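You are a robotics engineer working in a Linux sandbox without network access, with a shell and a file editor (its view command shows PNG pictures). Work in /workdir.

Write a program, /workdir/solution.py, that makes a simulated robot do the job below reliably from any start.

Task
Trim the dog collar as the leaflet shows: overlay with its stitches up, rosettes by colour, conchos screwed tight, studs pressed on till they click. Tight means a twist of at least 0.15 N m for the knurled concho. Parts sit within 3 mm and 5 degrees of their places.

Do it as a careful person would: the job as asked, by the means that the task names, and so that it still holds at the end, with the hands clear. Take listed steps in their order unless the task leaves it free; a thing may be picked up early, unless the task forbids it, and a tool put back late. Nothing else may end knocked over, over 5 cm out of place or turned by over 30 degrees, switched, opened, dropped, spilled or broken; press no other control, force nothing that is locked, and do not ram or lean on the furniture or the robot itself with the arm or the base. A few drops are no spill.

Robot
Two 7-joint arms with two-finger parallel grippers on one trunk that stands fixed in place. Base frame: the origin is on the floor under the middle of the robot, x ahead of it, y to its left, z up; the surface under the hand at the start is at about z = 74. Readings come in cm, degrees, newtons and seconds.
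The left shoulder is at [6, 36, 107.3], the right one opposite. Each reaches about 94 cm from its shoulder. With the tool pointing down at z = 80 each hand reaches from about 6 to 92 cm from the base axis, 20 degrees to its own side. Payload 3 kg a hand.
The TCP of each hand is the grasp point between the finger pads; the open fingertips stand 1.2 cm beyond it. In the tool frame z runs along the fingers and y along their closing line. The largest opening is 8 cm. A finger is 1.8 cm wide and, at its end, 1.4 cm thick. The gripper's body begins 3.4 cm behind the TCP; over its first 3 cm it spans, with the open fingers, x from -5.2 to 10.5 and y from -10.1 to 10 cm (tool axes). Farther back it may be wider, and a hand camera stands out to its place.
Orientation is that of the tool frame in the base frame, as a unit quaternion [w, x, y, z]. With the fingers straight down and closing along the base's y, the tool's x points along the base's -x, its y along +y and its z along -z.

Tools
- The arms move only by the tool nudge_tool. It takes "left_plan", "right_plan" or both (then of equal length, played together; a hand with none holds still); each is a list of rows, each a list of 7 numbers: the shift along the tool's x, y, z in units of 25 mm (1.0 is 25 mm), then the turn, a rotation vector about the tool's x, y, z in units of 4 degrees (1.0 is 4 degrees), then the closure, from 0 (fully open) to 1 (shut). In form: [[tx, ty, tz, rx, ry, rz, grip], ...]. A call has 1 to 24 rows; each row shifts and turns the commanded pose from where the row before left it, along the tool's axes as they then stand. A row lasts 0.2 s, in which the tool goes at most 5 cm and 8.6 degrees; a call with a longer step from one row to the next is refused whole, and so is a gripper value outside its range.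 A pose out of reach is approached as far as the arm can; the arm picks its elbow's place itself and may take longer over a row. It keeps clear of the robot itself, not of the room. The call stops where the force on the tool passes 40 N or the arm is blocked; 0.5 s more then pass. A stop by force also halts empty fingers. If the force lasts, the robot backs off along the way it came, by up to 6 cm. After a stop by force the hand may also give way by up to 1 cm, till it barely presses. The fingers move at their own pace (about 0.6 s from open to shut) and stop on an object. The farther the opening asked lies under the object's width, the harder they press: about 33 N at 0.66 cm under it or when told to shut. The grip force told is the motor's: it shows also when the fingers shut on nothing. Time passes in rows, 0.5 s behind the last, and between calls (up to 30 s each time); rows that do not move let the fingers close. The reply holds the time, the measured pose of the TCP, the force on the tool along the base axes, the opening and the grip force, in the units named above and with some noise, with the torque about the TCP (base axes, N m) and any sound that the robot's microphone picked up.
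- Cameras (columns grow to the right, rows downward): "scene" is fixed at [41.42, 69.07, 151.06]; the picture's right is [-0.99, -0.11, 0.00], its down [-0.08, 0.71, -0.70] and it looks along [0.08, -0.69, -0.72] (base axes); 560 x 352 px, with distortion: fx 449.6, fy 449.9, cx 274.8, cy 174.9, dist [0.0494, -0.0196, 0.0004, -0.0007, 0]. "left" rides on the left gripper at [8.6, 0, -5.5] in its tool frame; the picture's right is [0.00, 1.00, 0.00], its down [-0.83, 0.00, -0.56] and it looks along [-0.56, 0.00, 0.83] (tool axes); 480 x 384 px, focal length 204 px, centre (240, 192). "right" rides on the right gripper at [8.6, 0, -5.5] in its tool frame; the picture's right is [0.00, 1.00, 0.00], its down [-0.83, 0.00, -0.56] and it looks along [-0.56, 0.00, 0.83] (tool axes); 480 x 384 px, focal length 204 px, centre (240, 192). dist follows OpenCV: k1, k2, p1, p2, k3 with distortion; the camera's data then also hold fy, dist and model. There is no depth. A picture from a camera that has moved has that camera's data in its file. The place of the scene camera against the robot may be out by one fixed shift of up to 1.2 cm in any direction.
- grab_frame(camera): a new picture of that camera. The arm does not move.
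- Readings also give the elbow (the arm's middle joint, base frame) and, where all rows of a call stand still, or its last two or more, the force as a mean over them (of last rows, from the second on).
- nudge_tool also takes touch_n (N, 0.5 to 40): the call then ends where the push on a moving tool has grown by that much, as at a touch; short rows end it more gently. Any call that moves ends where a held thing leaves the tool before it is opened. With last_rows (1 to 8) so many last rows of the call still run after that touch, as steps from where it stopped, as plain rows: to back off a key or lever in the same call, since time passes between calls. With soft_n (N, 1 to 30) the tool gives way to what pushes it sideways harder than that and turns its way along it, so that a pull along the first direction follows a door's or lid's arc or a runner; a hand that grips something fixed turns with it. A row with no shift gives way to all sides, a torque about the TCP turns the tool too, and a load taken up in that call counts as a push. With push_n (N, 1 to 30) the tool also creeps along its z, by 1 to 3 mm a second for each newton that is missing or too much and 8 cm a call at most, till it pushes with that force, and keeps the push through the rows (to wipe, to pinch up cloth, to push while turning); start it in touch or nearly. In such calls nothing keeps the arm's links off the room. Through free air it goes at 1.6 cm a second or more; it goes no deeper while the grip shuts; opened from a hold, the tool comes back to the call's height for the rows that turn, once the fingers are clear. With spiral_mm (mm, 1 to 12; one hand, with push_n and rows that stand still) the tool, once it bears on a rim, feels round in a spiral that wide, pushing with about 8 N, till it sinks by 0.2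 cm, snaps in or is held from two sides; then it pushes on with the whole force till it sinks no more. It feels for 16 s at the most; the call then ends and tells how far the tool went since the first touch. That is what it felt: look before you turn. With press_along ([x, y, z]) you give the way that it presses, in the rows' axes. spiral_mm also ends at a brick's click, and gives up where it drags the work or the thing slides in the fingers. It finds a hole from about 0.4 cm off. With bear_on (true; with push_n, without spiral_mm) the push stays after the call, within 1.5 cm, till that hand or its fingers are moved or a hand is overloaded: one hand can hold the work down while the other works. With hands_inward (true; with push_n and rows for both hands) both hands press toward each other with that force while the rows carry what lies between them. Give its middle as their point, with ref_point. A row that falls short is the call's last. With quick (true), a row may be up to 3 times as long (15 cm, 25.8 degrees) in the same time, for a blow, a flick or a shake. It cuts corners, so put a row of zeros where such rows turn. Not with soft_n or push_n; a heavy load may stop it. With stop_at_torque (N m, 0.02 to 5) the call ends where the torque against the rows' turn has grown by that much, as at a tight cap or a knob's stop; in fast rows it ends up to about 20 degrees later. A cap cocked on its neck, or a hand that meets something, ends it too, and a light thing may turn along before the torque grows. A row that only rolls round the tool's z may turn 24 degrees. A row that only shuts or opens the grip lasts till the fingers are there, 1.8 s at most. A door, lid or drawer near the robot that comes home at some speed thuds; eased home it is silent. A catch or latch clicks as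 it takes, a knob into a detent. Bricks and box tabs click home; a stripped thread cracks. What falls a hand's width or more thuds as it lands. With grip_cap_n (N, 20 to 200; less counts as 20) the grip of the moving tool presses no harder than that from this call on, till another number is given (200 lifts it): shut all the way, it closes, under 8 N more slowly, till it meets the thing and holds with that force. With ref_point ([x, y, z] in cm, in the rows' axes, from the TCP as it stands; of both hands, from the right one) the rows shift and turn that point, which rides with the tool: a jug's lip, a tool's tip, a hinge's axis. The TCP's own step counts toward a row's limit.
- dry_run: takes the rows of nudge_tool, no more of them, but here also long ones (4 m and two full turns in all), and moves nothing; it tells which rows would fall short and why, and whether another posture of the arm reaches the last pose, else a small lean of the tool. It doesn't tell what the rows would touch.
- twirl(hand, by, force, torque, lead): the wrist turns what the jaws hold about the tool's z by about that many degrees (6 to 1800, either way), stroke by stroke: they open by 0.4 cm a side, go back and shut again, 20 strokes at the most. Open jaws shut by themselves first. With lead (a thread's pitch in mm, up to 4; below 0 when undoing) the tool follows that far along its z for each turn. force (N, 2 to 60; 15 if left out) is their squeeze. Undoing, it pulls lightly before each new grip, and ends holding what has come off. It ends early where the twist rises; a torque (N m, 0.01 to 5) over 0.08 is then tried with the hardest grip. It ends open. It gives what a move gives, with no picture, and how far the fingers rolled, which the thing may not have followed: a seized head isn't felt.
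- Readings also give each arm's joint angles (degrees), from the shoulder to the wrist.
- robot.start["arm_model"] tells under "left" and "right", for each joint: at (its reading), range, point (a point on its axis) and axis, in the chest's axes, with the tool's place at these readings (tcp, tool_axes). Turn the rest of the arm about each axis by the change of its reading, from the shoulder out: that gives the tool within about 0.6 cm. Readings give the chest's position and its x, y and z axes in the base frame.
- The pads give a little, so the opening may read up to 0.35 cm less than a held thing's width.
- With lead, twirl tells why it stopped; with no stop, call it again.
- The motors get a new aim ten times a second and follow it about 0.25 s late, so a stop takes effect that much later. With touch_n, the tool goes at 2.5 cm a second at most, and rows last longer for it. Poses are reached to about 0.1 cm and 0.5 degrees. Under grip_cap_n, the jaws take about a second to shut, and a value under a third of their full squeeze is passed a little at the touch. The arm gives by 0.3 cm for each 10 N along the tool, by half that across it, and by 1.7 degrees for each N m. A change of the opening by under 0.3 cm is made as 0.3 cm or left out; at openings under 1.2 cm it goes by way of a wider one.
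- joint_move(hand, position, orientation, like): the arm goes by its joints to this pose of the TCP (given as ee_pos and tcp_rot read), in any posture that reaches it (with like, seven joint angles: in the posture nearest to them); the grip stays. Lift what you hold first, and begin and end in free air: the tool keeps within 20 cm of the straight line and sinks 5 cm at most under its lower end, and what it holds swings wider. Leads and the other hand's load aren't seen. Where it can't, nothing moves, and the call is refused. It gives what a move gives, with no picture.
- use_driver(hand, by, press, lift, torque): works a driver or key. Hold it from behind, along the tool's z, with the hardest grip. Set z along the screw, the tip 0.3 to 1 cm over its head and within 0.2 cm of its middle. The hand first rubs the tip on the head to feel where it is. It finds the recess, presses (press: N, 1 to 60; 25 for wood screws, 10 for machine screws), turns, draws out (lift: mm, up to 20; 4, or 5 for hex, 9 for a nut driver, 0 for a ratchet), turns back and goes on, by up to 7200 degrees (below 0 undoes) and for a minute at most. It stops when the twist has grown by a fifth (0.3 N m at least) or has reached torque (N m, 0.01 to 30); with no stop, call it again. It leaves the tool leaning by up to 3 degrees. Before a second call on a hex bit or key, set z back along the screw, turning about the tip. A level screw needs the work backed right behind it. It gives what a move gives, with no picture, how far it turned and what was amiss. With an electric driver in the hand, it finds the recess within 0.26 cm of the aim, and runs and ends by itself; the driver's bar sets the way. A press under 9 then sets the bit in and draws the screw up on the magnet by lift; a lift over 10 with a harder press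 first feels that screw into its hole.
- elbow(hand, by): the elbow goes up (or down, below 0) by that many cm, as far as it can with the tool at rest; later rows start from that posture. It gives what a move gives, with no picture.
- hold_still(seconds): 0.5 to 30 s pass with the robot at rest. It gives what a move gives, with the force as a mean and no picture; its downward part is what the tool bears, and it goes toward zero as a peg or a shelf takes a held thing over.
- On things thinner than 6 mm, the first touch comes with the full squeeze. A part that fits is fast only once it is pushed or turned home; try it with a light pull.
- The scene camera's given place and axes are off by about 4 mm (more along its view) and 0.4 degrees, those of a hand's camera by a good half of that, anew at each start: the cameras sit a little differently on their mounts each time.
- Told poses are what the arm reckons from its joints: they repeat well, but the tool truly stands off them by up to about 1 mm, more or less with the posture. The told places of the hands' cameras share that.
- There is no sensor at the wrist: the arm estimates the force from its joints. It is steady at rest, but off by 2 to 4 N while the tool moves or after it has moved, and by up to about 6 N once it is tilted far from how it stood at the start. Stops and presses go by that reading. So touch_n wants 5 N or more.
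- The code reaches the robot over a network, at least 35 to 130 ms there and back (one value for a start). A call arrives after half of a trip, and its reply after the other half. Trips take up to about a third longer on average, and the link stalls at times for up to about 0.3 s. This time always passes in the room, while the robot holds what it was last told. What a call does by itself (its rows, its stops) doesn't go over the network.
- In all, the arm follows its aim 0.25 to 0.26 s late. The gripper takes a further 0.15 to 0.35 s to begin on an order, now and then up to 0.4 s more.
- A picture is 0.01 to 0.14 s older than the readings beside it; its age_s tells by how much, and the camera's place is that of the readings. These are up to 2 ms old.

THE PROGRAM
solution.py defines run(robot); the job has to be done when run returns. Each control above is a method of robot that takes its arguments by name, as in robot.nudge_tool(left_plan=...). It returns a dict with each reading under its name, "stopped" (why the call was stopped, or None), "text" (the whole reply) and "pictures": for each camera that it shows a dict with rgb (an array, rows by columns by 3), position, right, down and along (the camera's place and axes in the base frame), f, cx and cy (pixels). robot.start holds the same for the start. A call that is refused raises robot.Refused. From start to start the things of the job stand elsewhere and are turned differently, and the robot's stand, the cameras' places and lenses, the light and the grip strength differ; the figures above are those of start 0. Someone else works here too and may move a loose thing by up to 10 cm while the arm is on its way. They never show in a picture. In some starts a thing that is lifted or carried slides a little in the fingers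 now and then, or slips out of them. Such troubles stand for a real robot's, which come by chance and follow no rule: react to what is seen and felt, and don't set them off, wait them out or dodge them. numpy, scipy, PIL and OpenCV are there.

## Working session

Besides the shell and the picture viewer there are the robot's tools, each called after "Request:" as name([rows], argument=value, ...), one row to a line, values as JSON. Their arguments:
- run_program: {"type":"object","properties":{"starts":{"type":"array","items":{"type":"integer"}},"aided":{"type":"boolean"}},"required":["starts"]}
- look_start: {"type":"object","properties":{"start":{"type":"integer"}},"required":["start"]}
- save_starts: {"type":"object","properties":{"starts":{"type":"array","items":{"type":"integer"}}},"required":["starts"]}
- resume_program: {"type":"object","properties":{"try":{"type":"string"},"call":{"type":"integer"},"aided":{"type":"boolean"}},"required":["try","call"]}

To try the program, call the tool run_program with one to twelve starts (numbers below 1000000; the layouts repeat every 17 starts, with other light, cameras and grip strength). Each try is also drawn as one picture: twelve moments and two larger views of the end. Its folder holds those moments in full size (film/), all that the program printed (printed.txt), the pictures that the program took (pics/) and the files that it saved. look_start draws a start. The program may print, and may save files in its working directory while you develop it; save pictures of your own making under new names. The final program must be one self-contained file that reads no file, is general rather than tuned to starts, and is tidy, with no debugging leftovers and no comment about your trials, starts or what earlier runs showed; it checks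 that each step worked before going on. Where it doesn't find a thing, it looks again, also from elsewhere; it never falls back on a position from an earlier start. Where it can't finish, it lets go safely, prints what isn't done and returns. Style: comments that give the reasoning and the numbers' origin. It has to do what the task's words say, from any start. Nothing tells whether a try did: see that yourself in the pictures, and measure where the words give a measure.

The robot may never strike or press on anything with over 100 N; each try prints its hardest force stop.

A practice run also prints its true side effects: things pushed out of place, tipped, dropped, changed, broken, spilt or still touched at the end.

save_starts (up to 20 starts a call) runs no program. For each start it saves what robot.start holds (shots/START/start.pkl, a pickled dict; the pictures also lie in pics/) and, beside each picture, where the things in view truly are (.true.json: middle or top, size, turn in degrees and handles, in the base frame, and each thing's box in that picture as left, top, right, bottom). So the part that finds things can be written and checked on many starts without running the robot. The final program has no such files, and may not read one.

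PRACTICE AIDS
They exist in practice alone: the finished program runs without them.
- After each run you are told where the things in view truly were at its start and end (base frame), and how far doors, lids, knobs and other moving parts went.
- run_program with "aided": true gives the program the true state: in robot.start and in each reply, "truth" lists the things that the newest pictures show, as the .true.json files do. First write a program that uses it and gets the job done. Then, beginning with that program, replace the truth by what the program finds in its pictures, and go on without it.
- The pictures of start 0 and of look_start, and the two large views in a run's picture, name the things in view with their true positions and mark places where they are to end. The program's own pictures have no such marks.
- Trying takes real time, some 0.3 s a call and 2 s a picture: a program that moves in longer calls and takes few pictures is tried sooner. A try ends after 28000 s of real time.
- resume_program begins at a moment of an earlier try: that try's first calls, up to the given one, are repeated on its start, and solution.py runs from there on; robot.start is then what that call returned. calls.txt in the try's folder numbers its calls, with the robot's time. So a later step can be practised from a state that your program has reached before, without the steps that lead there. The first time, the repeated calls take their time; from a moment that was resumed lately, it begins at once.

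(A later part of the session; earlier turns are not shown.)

```bash
cd /workdir && wc -l src/*.py && cat src/10_head.py src/20_view.py src/30_shape.py
```

```text
   83 src/10_head.py
   82 src/20_view.py
  168 src/30_shape.py
  120 src/40_collar.py
   76 src/42_overlay.py
  111 src/45_survey.py
   37 src/47_leaflet.py
  200 src/50_arm.py
  109 src/60_grasp.py
  249 src/70_job.py
  297 src/75_job.py
   12 src/80_run.py
 1544 total
"""Trim the dog collar: overlay, rosettes, conchos, studs, in the leaflet's order.

The holes leave under a millimetre of play on the posts, while the hand cameras are told up to
4 mm wrong. So each hand first calibrates its camera on the collar's stitches, and from then on
measures every part, and the post it goes on, from close by just before it acts.

Lengths are in cm, angles in degrees, forces in N. Poses are 4 x 4 matrices in the base frame.
The collar's own frame lies on its top face at the middle post, with y towards the buckle.
"""
from collections import Counter, namedtuple
from functools import cache
from itertools import islice, product

import cv2
import numpy as np
from scipy.optimize import least_squares
from scipy.spatial.transform import Rotation

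# ---------------------------------------------------------------- the kit, measured from pictures
TABLE_Z = 74.0                  # from the task; each hand refines it by touching the board
BOARD_THICK = 1.4
BOARD_X, BOARD_Y = (-18.5, 15.5), (-36.0, 36.0)      # its edges in the collar's frame
TABLE_X = -22.5                 # the table's near edge, likewise
COLLAR_THICK = 0.45
RAIL_X, RAIL_Y = (2.05, 3.05), (-24.6, 18.9)         # the two wooden rails of the jig
JIG = (-3.05, 3.05), (-30.0, 29.5)                   # with its end stops
LEAFLET_X = 18.0                # the leaflet's foot behind the board; it leans back from there
POST_PITCH = 3.2                # posts -5 to 5; the even ones are tall and threaded
TALL_POSTS, SHORT_POSTS = (-4, -2, 0, 2, 4), (5, 3, 1, -1, -3, -5)
TALL_POST, SHORT_POST = 1.35, 0.85                   # heights over the collar
OVERLAY_SIZE = (2.6, 35.0, 0.3)
OVERLAY_AREA = (-1.3, 1.3), (-17.5, 17.5)            # once it is laid

# Two dashed seams at x = +-offset, from y = first to last; a dash has its middle at y = phase.
Seams = namedtuple("Seams", "offset first last pitch phase")
COLLAR_SEAMS = Seams(1.627, -25.0, 19.5, 0.502, -0.175)
OVERLAY_SEAMS = Seams(1.02, -17.0, 17.0, 0.503, 0.03)

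UP = np.array([0.0, 0.0, 1.0])


# ---------------------------------------------------------------- poses
def turn(rotvec):
    return Rotation.from_rotvec(np.radians(rotvec)).as_matrix()


def pose(place, axes=np.eye(3)):
    result = np.eye(4)
    result[:3, :3], result[:3, 3] = axes, place
    return result


def moved(frame, change):
    """The frame shifted by change[:3] and turned by change[3:], both in its own axes."""
    return frame @ pose(change[:3], turn(change[3:]))


def apply(frame, points):
    return np.asarray(points, float) @ frame[:3, :3].T + frame[:3, 3]


def unit(vector):
    return vector / (np.linalg.norm(vector, axis=-1, keepdims=True) + 1e-9)


def heading(direction):
    return np.degrees(np.arctan2(direction[1], direction[0]))


def angle_between(a, b):
    return np.degrees(np.arccos(np.clip(unit(a) @ unit(b), -1, 1)))


def grid(*steps):
    """All combinations of the given values, one to a row."""
    return np.stack(np.meshgrid(*steps, indexing="ij"), -1).reshape(-1, len(steps)).astype(float)


def span(reach, step):
    count = round(reach / step)
    return np.arange(-count, count + 1) * step


# ---------------------------------------------------------------- pictures
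class View:
    """A hand camera's picture, with the tool's pose and the correction of the camera's place."""

    def __init__(self, picture, tool, opening, correction):
        self.rgb = picture["rgb"].astype(np.float32)
        self.focal = picture["f"]
        self.middle = np.array([picture["cx"], picture["cy"]]) - 0.5      # told from the pixels' corner
        axes = np.column_stack([picture[name] for name in ("right", "down", "along")])
        self.told = pose(picture["position"], axes)
        self.tool = tool
        self.correct(correction)
        self.clear = self._clear_of_hand(opening)
        self._fields = {}

    def correct(self, correction):
        self.camera = moved(self.told, correction)
        self.eye = self.camera[:3, 3]

    def depth(self, points):
        return np.maximum((np.asarray(points) - self.eye) @ self.camera[:3, 2], 0.1)

    def project(self, points):
        across = (np.asarray(points) - self.eye) @ self.camera[:3, :2]
        return self.middle + self.focal * across / self.depth(points)[..., None]

    def on_level(self, pixel, z):
        """Where the ray through a pixel meets the level z."""
        ray = self.camera[:3, :3] @ np.append((pixel - self.middle) / self.focal, 1)
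        return self.eye + ray * (z - self.eye[2]) / ray[2]

    @staticmethod
    def read(image, pixels):
        """Values between the pixels; zero outside the picture."""
        flat = np.reshape(pixels, (-1, 2)).astype(np.float32)
        width = 1024                                  # cv2.remap takes only maps of a limited side
        padded = np.pad(flat, ((0, -len(flat) % width), (0, 0))).reshape(-1, width, 2)
        values = cv2.remap(image, padded, None, cv2.INTER_LINEAR).reshape(-1, *image.shape[2:])
        return values[:len(flat)].reshape(*np.shape(pixels)[:-1], *image.shape[2:])

    def sample(self, image, points):
        return self.read(image, self.project(points))

    def shows(self, points):
        return self.sample(self.clear, points) > 0.99

    def _clear_of_hand(self, opening):
        """1 where the picture shows the room, 0 on the fingers and the gripper's body."""
        clear = np.ones(self.rgb.shape[:2], np.float32)
        clear[364:] = 0
        # Sections through a finger: tool z, half width, inner and outer face beyond the opening.
        sections = [(1.25, 0.95, 0, 1.5), (-1.0, 1.0, 0, 1.7), (-3.4, 1.3, 0.5, 3.2)]
        for side, (a, b) in product((-1, 1), zip(sections, sections[1:])):
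            corners = [(x, side * (opening / 2 + y), z) for z, half, *faces in (a, b)
                       for x in (-half, half) for y in faces]
            hull = cv2.convexHull(self.project(apply(self.tool, corners)).round().astype(np.int32))
            cv2.fillConvexPoly(clear, hull, 0)
        return cv2.erode(clear, np.ones((3, 3)))

    def edge_field(self, blur):
        """Each pixel's edge direction as (cos, sin) of twice its angle, so that it has no sign.

        Dividing by the contrast nearby makes faint and glaring edges count alike. Shiny parts
        need that: they are brighter than their ground in one place and darker in the next.
        """
        if not self._fields:
            image = cv2.GaussianBlur(np.log(self.rgb + 25), (0, 0), 0.8)
            dy, dx = np.gradient(image, axis=(0, 1))
            field = np.dstack([(dx * dx - dy * dy).sum(-1), 2 * (dx * dy).sum(-1)])
            energy = (dx * dx + dy * dy).sum(-1)
            grain = 4 * np.median(energy)
            self._fields[0] = field * (self.clear / (cv2.GaussianBlur(energy, (0, 0), 2.5) + grain))[..., None]
        if blur not in self._fields:
            self._fields[blur] = cv2.GaussianBlur(self._fields[0], (0, 0), blur)
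        return self._fields[blur]


def warmth(rgb):
    """Red against blue: high for wood, brass and the overlay, near zero for board and collar."""
    return (rgb[..., 0] - rgb[..., 2]) / (rgb.sum(-1) + 60)


# ---------------------------------------------------------------- round parts
def axes_about(axis):
    first = unit(np.cross(axis, UP if abs(axis[2]) < 0.9 else (1, 0, 0)))
    return np.array([first, np.cross(axis, first), axis])


class Shape:
    """A turned part as a mesh whose edges are matched to the edges in pictures.

    The profile runs as (radius, height, sharp) from the middle of the underside to the middle of
    the top. A mesh edge shows where it is sharp and faces the camera, or is part of the outline.
    """

    def __init__(self, profile, fluted=(), sides=24):
        self.radius = max(r for r, _, _ in profile)
        self.height = max(h for _, h, _ in profile)
        wall = [h for r, h, _ in profile if r == self.radius]
        self.waist = np.mean(wall) - self.height / 2          # the middle of the wall, where it is gripped
        self.corners = np.array([(r, h - self.height / 2) for r, h, _ in profile])
        angles = np.arange(sides) * 2 * np.pi / sides
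        half = np.pi / sides

        def ring(r, h, offset=0.0):
            return np.column_stack([r * np.cos(angles + offset), r * np.sin(angles + offset), np.full(sides, h)])

        steps = np.diff([p[:2] for p in profile], axis=0)
        normals = unit(np.column_stack([steps[:, 1], -steps[:, 0]]))
        edges = []            # rows of: middle, extent, the two faces' normals, weight if no outline
        for i, (r, h, sharp) in enumerate(profile[1:-1]):
            edges.append((ring(r, h), ring(2 * half * r, 0, np.pi / 2), ring(*normals[i]), ring(*normals[i + 1]), sharp))
        for i, (step, normal) in enumerate(zip(steps, normals)):
            count = int(np.ceil(np.hypot(*step) / 0.3)) if step[1] else 0
            for k in range(count):
                r, h = profile[i][:2] + step * (k + 0.5) / count
                edges.append((ring(r, h), ring(*step / count), ring(*normal, -half), ring(*normal, half),
                              FLUTE_WEIGHT * (i in fluted)))
        self.middles, self.extents, self.faces_a, self.faces_b = (np.vstack([e[k] for e in edges]) for k in range(4))
        self.middles[:, 2] -= self.height / 2
        self.weights = np.repeat([e[4] for e in edges], sides)

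    def underside(self, axis):
        """How far the lowest point lies below the centre."""
        return (self.corners @ (np.hypot(axis[0], axis[1]), -axis[2])).max()

    def clearance(self, centre, axis, ground):
        """The least height of the part over the ground; below zero where it would cut into it."""
        points = centre + self.middles @ axes_about(axis)
        return (points[:, 2] - ground(points)).min()

    def edges(self, view, centre, axis):
        """The edges that show: their pixels, their lengths, and their directions as in edge_field."""
        axes = axes_about(axis)
        to_eye = axes @ (view.eye - centre) - self.middles
        front_a, front_b = (self.faces_a * to_eye).sum(1) > 0, (self.faces_b * to_eye).sum(1) > 0
        weights = np.where(front_a != front_b, 1.0, self.weights * front_a)
        shown = weights > 0
        points = centre + self.middles[shown] @ axes
        pixels = view.project(points)
        extents = view.project(points + 0.01 * self.extents[shown] @ axes) - pixels
        normal = np.arctan2(extents[:, 0], -extents[:, 1])
        lengths = 100 * np.hypot(*extents.T) * weights[shown] * view.depth(centre) / view.focal
        return pixels, lengths, np.column_stack([np.cos(2 * normal), np.sin(2 * normal)])

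    def match(self, view, centre, axis, shifts, blur):
        """For each shift of the part, the length of its edges that the picture bears out."""
        pixels, lengths, ways = self.edges(view, centre, axis)
        # Small shifts only move and scale the part's picture.
        scales = view.depth(centre) / view.depth(centre + shifts)
        shifted = view.project(centre + shifts)[:, None] + scales[:, None, None] * (pixels - view.project(centre))
        field = view.read(view.edge_field(blur), shifted)
        return field.reshape(len(shifts), -1) @ (lengths[:, None] * ways).ravel(), lengths.sum()


FLUTE_WEIGHT = 0.25             # only some flutes catch the light
CONCHO = Shape([(0, 0, 0), (0.27, 0, 1), (1.16, 0, 1), (1.16, 0.9, 1), (0.32, 1.3, 1), (0, 1.3, 0)], fluted=(2, 3))
STUD = Shape([(0, 0, 0), (0.24, 0, 1), (0.655, 0, 1), (0.655, 0.72, 1), (0.35, 1.04, 0), (0.12, 1.2, 0), (0, 1.2, 0)])
ROSETTE = Shape([(0, 0, 0), (0.28, 0, 1), (1.74, 0, 1), (1.74, 0.4, 0.6), (0.28, 0.4, 1), (0, 0.4, 0)])

Found = namedtuple("Found", "centre axis score")


def directions(tilts, step):
    return [turn(h * UP) @ turn((0, tilt, 0)) @ UP for tilt in tilts
            for h in (np.arange(0, 360, step) if tilt % 180 else [0])]


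CIRCLE = np.array(directions([90], 30))


def best_shift(shape, views, centre, axis, shifts, blur):
    """The best of the shifts. Each cm of edge that the part should show costs a little."""
    matches = [shape.match(view, centre, axis, shifts, blur) for view in views]
    scores = sum(found - 0.3 * length for found, length in matches) / len(views)
    return Found(centre + shifts[scores.argmax()], axis, scores.max())


def refine(shape, views, part, turning=True):
    """Narrow a rough match down to about 0.2 mm and 2 degrees."""
    for step, blur, lean in ((0.08, 1.5, 10), (0.05, 1.0, 6), (0.03, 0.7, 4), (0.015, 0.7, 2)):
        shifts = grid(*[span(2 * step, step)] * 3)
        part = best_shift(shape, views, part.centre, part.axis, shifts, blur)
        for _ in range(3 * turning):
            side = unit(np.cross(part.axis, (0.3, 0.5, 0.4)))
            leaned = [turn(lean * turn(h * part.axis) @ side) @ part.axis for h in range(0, 360, 60)]
            other = max((best_shift(shape, views, part.centre, a, shifts, blur) for a in leaned), key=lambda f: f.score)
            if other.score <= part.score:
                break
            part = other
    return part


def best_of(parts):
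    return max(parts, key=lambda part: part.score)


def locate(shape, views, guess, ground, reach=1.5):
    """The part near the guess, however it lies. The first view looks down on it."""
    flat, near = grid(span(reach, 0.12), span(reach, 0.12), [0]), grid(*[span(0.2, 0.1)] * 3)
    rough = []
    for axis in directions((0, 25, 50, 70, 90, 125, 153, 180), 20):
        centre = best_shift(shape, views[:1], guess, axis, flat, 2.0).centre
        ray = (centre - views[0].eye) / (centre - views[0].eye)[2]
        shifts = (span(2.4, 0.12)[:, None, None] * ray + grid(span(0.12, 0.12), span(0.12, 0.12), [0])).reshape(-1, 3)
        above = centre[2] + shifts[:, 2] - shape.underside(axis) > ground(centre + shifts) - 0.2
        rough.append(best_shift(shape, views, centre, axis, shifts[above], 2.0))
    # Blurred edges tell the place well, but it takes sharper ones to tell how a stubby part lies.
    place = best_of(rough).centre
    rough = [best_of(best_shift(shape, views, centre, f.axis, near, 1.0) for centre in (f.centre, place)) for f in rough]
    on_side = best_of(f for f in rough if abs(f.axis[2]) < 0.01)
    level = [refine(shape, views, f, turning=False) for f in (rough[0], rough[-1])]
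    tilted = [refine(shape, views, f) for f in sorted(rough, key=lambda f: -f.score)[:5] + [on_side]]
    # The wall's edges fit as well with the part end for end, so that is always tried too.
    for options in (level, tilted):
        best = best_of(options)
        other = Found(best.centre + 2 * shape.waist * best.axis, -best.axis, 0)
        options.append(refine(shape, views, other, turning=options is tilted))

    def credit(part):
        # A slight tilt can always fit some noise. But only its side, its dome or something to lean on keep a
        # part from standing level, so any other tilt must do clearly better, and far better on even ground.
        tilt = angle_between(part.axis, UP)
        even = np.ptp(ground(part.centre + (shape.radius + 0.8) * CIRCLE)) == 0
        rolling = shape is not ROSETTE and (abs(tilt - 90) < 7 or tilt > 120)
        doubt = 0 if abs(part.axis[2]) == 1 else DA if rolling else DC if even else DB
        # And a part rests on the ground: it doesn't cut into it, and floats only on a peg or another part.
        gap = shape.clearance(part.centre, part.axis, ground)
        doubt += 0.5 * np.clip(abs(gap) - 0.15, 0, 0.3) + max(-gap - 0.3, 0)
        return part.score - doubt * abs(part.score)

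    global LAST; LAST = level + tilted
    return max(level + tilted, key=credit)

DA,DB,DC=0.05,0.15,0.3

def likeness(shape, view, part, share=0.5):
    """How well a view bears out the part's edges, in the worse share of the sectors that show.

    A straight edge or a corner of the board fits a part well too, but only on one or two sides.
    """
    pixels, lengths, ways = shape.edges(view, part.centre, part.axis)
    lengths = lengths * (view.read(view.clear, pixels) > 0.99)
    found = lengths * (view.read(view.edge_field(0.7), pixels) * ways).sum(1)
    sectors = (heading((pixels - view.project(part.centre)).T) // 45).astype(int) % 8
    found, lengths = (np.bincount(sectors, values, 8) for values in (found, lengths))
    shown = lengths > 0.3 * shape.radius
    return np.sort(found[shown] / lengths[shown])[:int(share * shown.sum())].mean() if shown.sum() > 2 else 0.0
```

```bash
cd /workdir && cat src/40_collar.py src/42_overlay.py src/45_survey.py src/47_leaflet.py
```

```text
# ---------------------------------------------------------------- the collar and the overlay
def find_jig(view):
    """The collar's rough frame, from the two pale rails that flank it; None if they don't show."""
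    cell, top = 0.25, TABLE_Z + BOARD_THICK + COLLAR_THICK
    xs, ys = np.arange(25, 95, cell), np.arange(-50, 50, cell)
    points = grid(xs, ys, [top]).reshape(len(xs), len(ys), 3)
    plan = np.clip(view.sample(warmth(view.rgb) * view.clear, points), -0.1, 0.2)
    offsets = grid(span(20, cell), span(32, cell), [0]).reshape(161, -1, 3)
    best = (0.05, None)                               # the rails give 0.12 and more
    for yaw in span(25, 1):
        local = offsets @ turn(yaw * UP)
        x, y = abs(local[..., 0]), local[..., 1]
        rails = (x > RAIL_X[0]) & (x < RAIL_X[1]) & (y > RAIL_Y[0]) & (y < RAIL_Y[1])
        around = (x < RAIL_X[1] + 1.5) & (y > RAIL_Y[0] - 3) & (y < RAIL_Y[1] + 3) & ~rails
        score = cv2.filter2D(plan, -1, rails / rails.sum() - around / around.sum(), borderType=cv2.BORDER_CONSTANT)
        if score.max() > best[0]:
            best = (score.max(), pose(points.reshape(-1, 3)[score.argmax()], turn(yaw * UP)))
    return best[1]


def post_marks(view, collar):
    """Tall posts near the camera: their middles in the collar's frame, and their pixels."""
    middles, pixels = [], []
    shifts = grid(span(0.9, 0.05), span(1.4, 0.05), [0])
    warm = cv2.GaussianBlur(warmth(view.rgb), (0, 0), 1.0)
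    for post in TALL_POSTS:
        line = grid([0], [post * POST_PITCH], np.linspace(0, TALL_POST, 7))
        points = apply(collar, line + shifts[:, None])
        if view.depth(points[len(points) // 2, 3]) > 18 or view.shows(points).mean() < 0.9:
            continue
        brass = view.sample(warm, points).mean(1)
        # Rails are warm too, but unlike a post they stay so along the collar.
        along = 0.7 * collar[:3, 1]
        brass -= np.maximum(view.sample(warm, points + along).mean(1), view.sample(warm, points - along).mean(1))
        if brass.max() > 0.04:
            middles.append(line[3])
            pixels.append(view.project(points[brass > 0.6 * brass.max(), 3].mean(0)))
    return np.reshape(middles, (-1, 3)), np.reshape(pixels, (-1, 2))


def stitch_marks(view, strap, seams, reach=0.3):
    """Points on a strap's seams in its own frame, and the pixels where the picture has them.

    Only a seam varies with the stitches' pitch. So across the strap it lies where that wave is
    strongest, and the wave's phase tells its place along the strap, to within one stitch.
    """
    middles = grid([-seams.offset, seams.offset], np.arange(seams.first + 0.7, seams.last - 0.7, 0.8), [0])
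    scale = view.project(apply(strap, middles + (0, seams.pitch, 0))) - view.project(apply(strap, middles))
    middles = middles[(np.hypot(*scale.T) > 5) & view.shows(apply(strap, middles))]
    across, along = span(reach, 0.025), span(1.5 * seams.pitch, seams.pitch / 12)
    points = apply(strap, middles[:, None] + grid(across, along, [0])).reshape(-1, len(across), len(along), 3)
    window = np.hanning(len(along)) / np.hanning(len(along)).sum()
    patch = view.sample(view.rgb[..., 1:].mean(-1), points)
    patch -= (patch @ window)[..., None]
    wave = patch @ (window * np.exp(-2j * np.pi * along / seams.pitch))
    power = abs(wave) ** 2
    weight = np.maximum(power - 0.4 * power.max(1, keepdims=True), 0) + 1e-9
    weight /= weight.sum(1, keepdims=True)
    purity = 2 * (weight * power).sum(1) / ((weight * (patch ** 2 @ window)).sum(1) + 4)
    phase = (weight * wave).sum(1) * np.exp(-2j * np.pi * (middles[:, 1] - seams.phase) / seams.pitch)
    offsets = np.column_stack([weight @ across, -np.angle(phase) / (2 * np.pi) * seams.pitch, np.zeros(len(middles))])
    good = (purity > 0.65) & (weight[:, [0, -1]].sum(1) < 0.02) & view.shows(points).all((1, 2))
    return middles[good], view.project(apply(strap, middles + offsets))[good]


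def fit(misses, leeway, noise):
    """Parameters that make the misses (in pixels) small, each held near zero by its leeway.

    Returns them with the share of marks that fit. Marks that are far off count less and less.
    """
    leeway = np.array(leeway, float)

    def residuals(scaled, weights):
        return np.append(weights[:, None] * misses(scaled * leeway) / noise, scaled)

    scaled, weights = np.zeros(len(leeway)), np.ones(len(misses(0 * leeway)))
    for softness in (8, 4, 2, 2, 2):
        scaled = least_squares(residuals, scaled, args=(weights,), method="lm").x
        distances = np.linalg.norm(misses(scaled * leeway), axis=1) / noise
        weights = 1 / np.sqrt(1 + (distances / softness) ** 2)
    return scaled * leeway, np.mean(distances < 3) if len(distances) else 0.0


def calibrate(views, collar):
    """The camera's correction and the collar's frame that make all views agree; None if none do.

    The collar's height is taken as known. The posts come first, since the stitches repeat every
    5 mm and so can only refine a place that is right to 2 mm.
    """
    correction = np.zeros(6)
    for by_posts in (True, True, False, False):
        marks = [post_marks(v, collar) if by_posts else stitch_marks(v, collar, COLLAR_SEAMS) for v in views]

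        def misses(change):
            frame = moved(collar, change[:6])
            rows = []
            for view, (points, pixels), stray in zip(views, marks, change[12:].reshape(-1, 3)):
                view.correct(change[6:12])
                rows.append(view.project(apply(frame, points) + stray) - pixels)
            return np.vstack(rows)

        # Leeway of the collar, of the camera, and of each view for the arm's own small errors.
        leeway = [1, 1, 0.001, 0.2, 0.2, 2] + [0.3] * 6 + [0.02] * 3 * len(views)
        change, share = fit(misses, leeway, 1.0 if by_posts else 0.4)
        count = len(misses(change))
        collar, correction = moved(collar, change[:6]), change[6:12]
    return (correction, collar) if share > 0.7 and count > 8 * len(views) else None


def finger_middle(view):
    """Where the shut fingers meet, along the tool's y: their black pads lie evenly about it."""
    ys = span(1.5, 0.01)
    points = apply(view.tool, grid([0.6], ys, np.linspace(0, 0.9, 10))).reshape(len(ys), -1, 3)
    slope = np.gradient(np.log(view.sample(view.rgb, points).mean((1, 2)) + 10))
    widths = np.arange(70, 100)                       # each pad shows about 0.85 cm wide
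    middles = np.arange(-30, 31) + len(ys) // 2
    even = [np.maximum(-slope[i - widths], 0) @ np.maximum(slope[i + widths], 0) for i in middles]
    return ys[middles[np.argmax(even)]]


def track_seams(view, strap, seams):
    """A strap's frame from its stitches, if the given one is right to about 2 mm; else None."""
    # The collar lies flat in its jig, where it can shift by a mm. The overlay may hang askew.
    leeway = [0.2, 0.2, 0.05, 0.1, 0.1, 0.4] if seams is COLLAR_SEAMS else [0.2, 0.2, 0.1, 0.4, 0.1, 0.4]
    for _ in range(2):
        points, pixels = stitch_marks(view, strap, seams)
        change, share = fit(lambda c: view.project(apply(moved(strap, c), points)) - pixels, leeway, 0.4)
        strap = moved(strap, change)
    return strap if len(points) >= 5 and share > 0.6 else None


def logs_of(rgb, white):
    """Red and blue against green, and lightness, as logs and against the grey board."""
    logs = np.log((rgb + 8) / (white + 8))
    return np.stack([logs[..., 0] - logs[..., 1], logs[..., 2] - logs[..., 1], logs.mean(-1)], -1)


def is_orange(logs):
    """The overlay gives about 0.55 and -0.55; wood and brass are less red, red leather is bluer."""
    return (logs[..., 0] > 0.38) & (logs[..., 1] < -0.25)


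def find_overlay(view, bench):
    """The overlay's rough frame, on its top face; None unless its whole length shows."""
    cell = 0.1
    xs, ys = np.arange(BOARD_X[0] - 4, BOARD_X[1] + 1.5, cell), np.arange(*BOARD_Y, cell)
    points = apply(bench.collar, grid(xs, ys, [0.6])).reshape(len(xs), len(ys), 3)
    orange = is_orange(logs_of(view.sample(view.rgb, points), bench.white(view))) & view.shows(points)
    orange = cv2.morphologyEx(orange.astype(np.uint8), cv2.MORPH_CLOSE, np.ones((5, 5)))
    count, labels = cv2.connectedComponents(cv2.morphologyEx(orange, cv2.MORPH_OPEN, np.ones((11, 11))))
    if count < 2:
        return None
    strap = points[labels == 1 + np.bincount(labels.ravel())[1:].argmax()]
    middle = strap.mean(0)
    along = np.linalg.eigh(np.cov(strap.T))[1][:, -1]
    along *= np.sign(along @ bench.collar[:3, 1])
    ends = np.percentile((strap - middle) @ along, (0.3, 99.7))
    if abs(ends[1] - ends[0] - OVERLAY_SIZE[1]) > 2.5:
        return None
    return pose(middle + ends.mean() * along, turn((heading(along) - 90) * UP))


def hole_marks(view, strap, reach):
    """The overlay's holes in its own frame, and the pixels where the picture has them."""
    holes, pixels = [], []
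    shifts = grid(span(reach, 0.04), span(reach, 0.04), [0])
    circle = np.array(directions([90], 45))
    red = np.log(view.rgb[..., 0] + 25)
    for hole in grid([0], np.arange(-5, 6) * POST_PITCH, [0]):
        places = hole + shifts
        if view.depth(apply(strap, hole)) > 20 or view.shows(apply(strap, places)).mean() < 0.6:
            continue
        inside, around = (view.sample(red, apply(strap, places[:, None] + r * circle)) for r in (0.13, 0.45))
        # Capped, so that the hole's wall counts as much as the darker ground seen through it.
        darker = np.minimum(np.percentile(around, 25, axis=1)[:, None] - inside, 0.35).mean(1)
        darker *= view.shows(apply(strap, places))
        near = np.linalg.norm(places - places[darker.argmax()], axis=1) < 0.3
        weight = np.maximum(darker - 0.5 * darker.max(), 0) * near
        if darker.max() > 0.12:
            holes.append(hole)
            pixels.append(view.project(apply(strap, weight @ places / weight.sum())))
    return np.reshape(holes, (-1, 3)), np.reshape(pixels, (-1, 2))


def track_overlay(view, strap):
    """The overlay's frame, if the given one is right to about a cm and its stitches are up; else None.

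    The holes find it. They read half a mm too near the camera, so the stitches have the last word.
    """
    for reach in (1.2, 0.5, 0.3):
        holes, pixels = hole_marks(view, strap, reach)
        change, share = fit(lambda c: view.project(apply(moved(strap, c), holes)) - pixels, [1, 1, 0.5, 2, 0.1, 4], 0.6)
        strap = moved(strap, change)
    return track_seams(view, strap, OVERLAY_SEAMS) if share * len(holes) >= 4 else None


# ---------------------------------------------------------------- finding the loose parts
# Each kind's colour is a range of log(red / green), log(blue / green) and log lightness, all
# against the grey board: what the parts showed under different cameras, widened.
Kind = namedtuple("Kind", "shape low high")
KINDS = {
    "teal rosette": Kind(ROSETTE, (-2.0, -0.12, -1.2), (-0.5, 0.25, 0.4)),
    "red rosette": Kind(ROSETTE, (0.55, -0.25, -1.3), (1.6, 0.2, 0.2)),
    "cream rosette": Kind(ROSETTE, (-0.05, -0.28, -0.1), (0.19, -0.02, 1.3)),
    "concho": Kind(CONCHO, (-0.13, -0.15, -0.7), (0.14, 0.1, 1.2)),
    "stud": Kind(STUD, (0.0, -1.2, -1.3), (0.45, -0.17, 0.25)),
}
Loose = namedtuple("Loose", "kind centre likeness")


class Bench:
    """The board and the table under it, placed by the collar's frame."""

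    def __init__(self, collar):
        self.collar = collar
        self.top = collar[2, 3] - COLLAR_THICK

    def at(self, x, y, height=0.0):
        """The point so far from the middle post and so high over the board."""
        return np.append(apply(self.collar, (x, y, 0))[:2], self.top + height)

    def local(self, points):
        return (np.asarray(points) - self.collar[:3, 3]) @ self.collar[:3, :3]

    def within(self, points, xs, ys, margin=0.0):
        x, y, _ = np.moveaxis(self.local(points), -1, 0)
        return (x > xs[0] - margin) & (x < xs[1] + margin) & (y > ys[0] - margin) & (y < ys[1] + margin)

    def on_jig(self, point):
        return self.within(point, *JIG, 0.5)

    def ground(self, points, margin=-0.3):
        """The height of table, board, jig or overlay under the points, each widened by the margin."""
        steps = ((BOARD_X, BOARD_Y, BOARD_THICK), (*JIG, COLLAR_THICK), (*OVERLAY_AREA, OVERLAY_SIZE[2]))
        return self.top - BOARD_THICK + sum(step * self.within(points, xs, ys, margin) for xs, ys, step in steps)

    def hides(self, view, centre):
        """Whether the board stands between the camera and the foot of a part on the table."""
        foot = np.append(centre[:2], self.ground(centre, 0))
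        return foot[2] < self.top and self.within(view.on_level(view.project(foot), self.top), BOARD_X, BOARD_Y)

    def white(self, view, near=None):
        """The grey board's colour in this view: it tells the camera's colour cast and exposure.

        Glare and the arm's shadow change it from place to place, so it can be taken near a point.
        """
        points = apply(self.collar, grid(np.r_[-17:-4, 4:11], np.arange(-34, 35), [-COLLAR_THICK]))
        points = points[view.shows(points)]
        if near is not None:
            points = points[np.argsort(np.linalg.norm(points - near, axis=1))[:100]]
        return np.median(view.sample(view.rgb, points), axis=0) if len(points) > 10 else np.median(view.rgb, (0, 1))


def blobs(view, bench, radius):
    """Places where edges run all ways within the radius; the straight edges of the board don't."""
    cell = 0.1
    xs, ys = np.arange(BOARD_X[0] - 6, BOARD_X[1] + 4, cell), np.arange(BOARD_Y[0] - 5, BOARD_Y[1] + 5, cell)
    points = apply(bench.collar, grid(xs, ys, [0.3])).reshape(len(xs), len(ys), 3)
    plan = cv2.GaussianBlur(view.sample(np.log(view.rgb + 25), points), (0, 0), 1.0)
    rays = unit(points - view.eye)
    usable = cv2.erode((view.shows(points) & (rays[..., 2] < -0.55)).astype(np.float32), np.ones((7, 7)))
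    dx, dy = np.gradient(plan, axis=(0, 1))
    soften = usable / np.sqrt((dx * dx + dy * dy).sum(-1) + 0.03 ** 2)
    xx, xy, yy = (cv2.GaussianBlur(p.sum(-1) * soften, (0, 0), 0.7 * radius / cell) for p in (dx * dx, dx * dy, dy * dy))
    weaker = xx + yy - np.hypot(xx - yy, 2 * xy)
    peaks = (weaker == cv2.dilate(weaker, np.ones((15, 15)))) & (weaker * usable > 0.03)     # parts give 0.05 and more
    return points[peaks]


def has_colour(view, bench, name, centres):
    """For each of these neighbouring centres, whether the view has this kind's colour about it."""
    kind = KINDS[name]
    rings = centres[:, None] + 0.6 * kind.shape.radius * np.array(directions([90], 30))
    colours = logs_of(view.sample(view.rgb, rings), bench.white(view, centres.mean(0)))
    # Leather is evenly coloured; metal only on the whole, between its highlights.
    low, high = np.percentile(colours, (10, 90) if kind.shape is ROSETTE else (50, 50), axis=1)
    return np.all((low > kind.low) & (high < kind.high), axis=-1)


def studs_on_jig(view, bench):
    """A stud's edges are faint on the orange overlay, so there it is found by its yellow."""
    points = apply(bench.collar, grid(span(3.6, 0.1), span(21, 0.1), [0.9])).reshape(73, -1, 3)
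    red, blue, _ = np.moveaxis(logs_of(view.sample(view.rgb, points), bench.white(view)), -1, 0)
    yellow = -(red + blue) * (red > 0) * view.shows(points)           # brass gives about 0.5, wood 0.2, the overlay 0
    yellow -= cv2.blur(yellow, (41, 1)).clip(0)                       # a rail stays the same along the collar
    share = cv2.GaussianBlur((yellow > 0.2).astype(np.float32), (0, 0), 3.5)
    peaks = (share == cv2.dilate(share, np.ones((11, 11)))) & (share > 0.35)          # studs give 0.4 and more, posts 0.3
    return [Loose("stud", centre, value) for centre, value in zip(points[peaks], share[peaks])]


def spot(view, bench):
    """The parts that a view from above shows, to within about half a cm."""
    seen = []
    near, nearer = grid(span(1.6, 0.16), span(1.6, 0.16), [0]), grid(span(0.12, 0.04), span(0.12, 0.04), [0])
    for shape in (ROSETTE, CONCHO, STUD):
        axes = directions([0, 30] if shape is ROSETTE else [0, 50, 90, 180], 45)
        for blob in blobs(view, bench, shape.radius):
            blob = view.on_level(view.project(blob), bench.ground(blob) + 0.7)
            for name in (name for name in KINDS if KINDS[name].shape is shape):
                shifts = near[has_colour(view, bench, name, blob + near)]
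                if len(shifts) > 5:
                    rough = sorted((best_shift(shape, [view], blob, axis, shifts, 1.0) for axis in axes), key=lambda f: -f.score)
                    parts = [best_shift(shape, [view], part.centre, part.axis, nearer, 0.7) for part in rough[:4]]
                    seen.append(max((Loose(name, p.centre, likeness(shape, view, p)) for p in parts), key=lambda p: p.likeness))
    return seen


def read_leaflet(view, bench):
    """The rosettes' colours from the buckle on, or None.

    The leaflet draws the collar as it lies on the board: five even-spaced discs on an orange
    strap. Any two coloured discs suggest such a row; the row that the picture bears out wins.
    """
    logs = logs_of(cv2.GaussianBlur(view.rgb, (0, 0), 0.6), bench.white(view))
    red, blue, light = np.moveaxis(logs, -1, 0)
    masks = {"teal rosette": (red < -0.35) & (blue > -0.1),
             "red rosette": (red > 0.4) & (blue > -0.2),
             "cream rosette": (abs(red) < 0.2) & (abs(blue) < 0.3) & (light > 0)}
    masks = {name: mask * view.clear for name, mask in masks.items()}
    orange = cv2.GaussianBlur(((red > 0.2) & (blue < -0.25)) * view.clear, (0, 0), 1.0)
    discs = []
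    for name in ("teal rosette", "red rosette"):
        joined = cv2.morphologyEx(masks[name].astype(np.uint8), cv2.MORPH_CLOSE, np.ones((5, 5)))
        _, _, stats, middles = cv2.connectedComponentsWithStats(joined)
        discs += [m for m, area in zip(middles[1:], stats[1:, cv2.CC_STAT_AREA])
                  if 25 < area < 900 and not bench.within(view.on_level(m, bench.top), BOARD_X, BOARD_Y)]
    disc = np.array(directions([30, 90], 30))[:, :2]
    buckle_way = np.subtract(*view.project([bench.at(0, 1), bench.at(0, 0)]))
    best = (0.55, None)
    for a, b, first, steps in product(discs, discs, range(4), range(1, 5)):
        step = (b - a) / steps
        if first + steps > 4 or not 12 < np.hypot(*step) < 70 or unit(step) @ unit(buckle_way) > -0.8:
            continue
        places = a + (np.arange(5) - first)[:, None] * step
        shares = np.array([view.read(m, places[:, None] + 0.22 * np.hypot(*step) * disc).mean(1) for m in masks.values()])
        between = view.read(orange, np.vstack([places[0] - step / 2, places + step / 2]))
        # The later steps draw grey conchos on the discs, which would pass for cream: two discs must be coloured through.
        solid = np.sort(shares[:2].max(0))[-2]
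        score = min(shares.max(0).mean(), shares.max(0).min() + 0.3, between.mean() + 0.1, between.min() + 0.45, solid - 0.1)
        if score > best[0]:
            best = (score, tuple(list(masks)[i] for i in shares.argmax(0)))
    return best[1]
```

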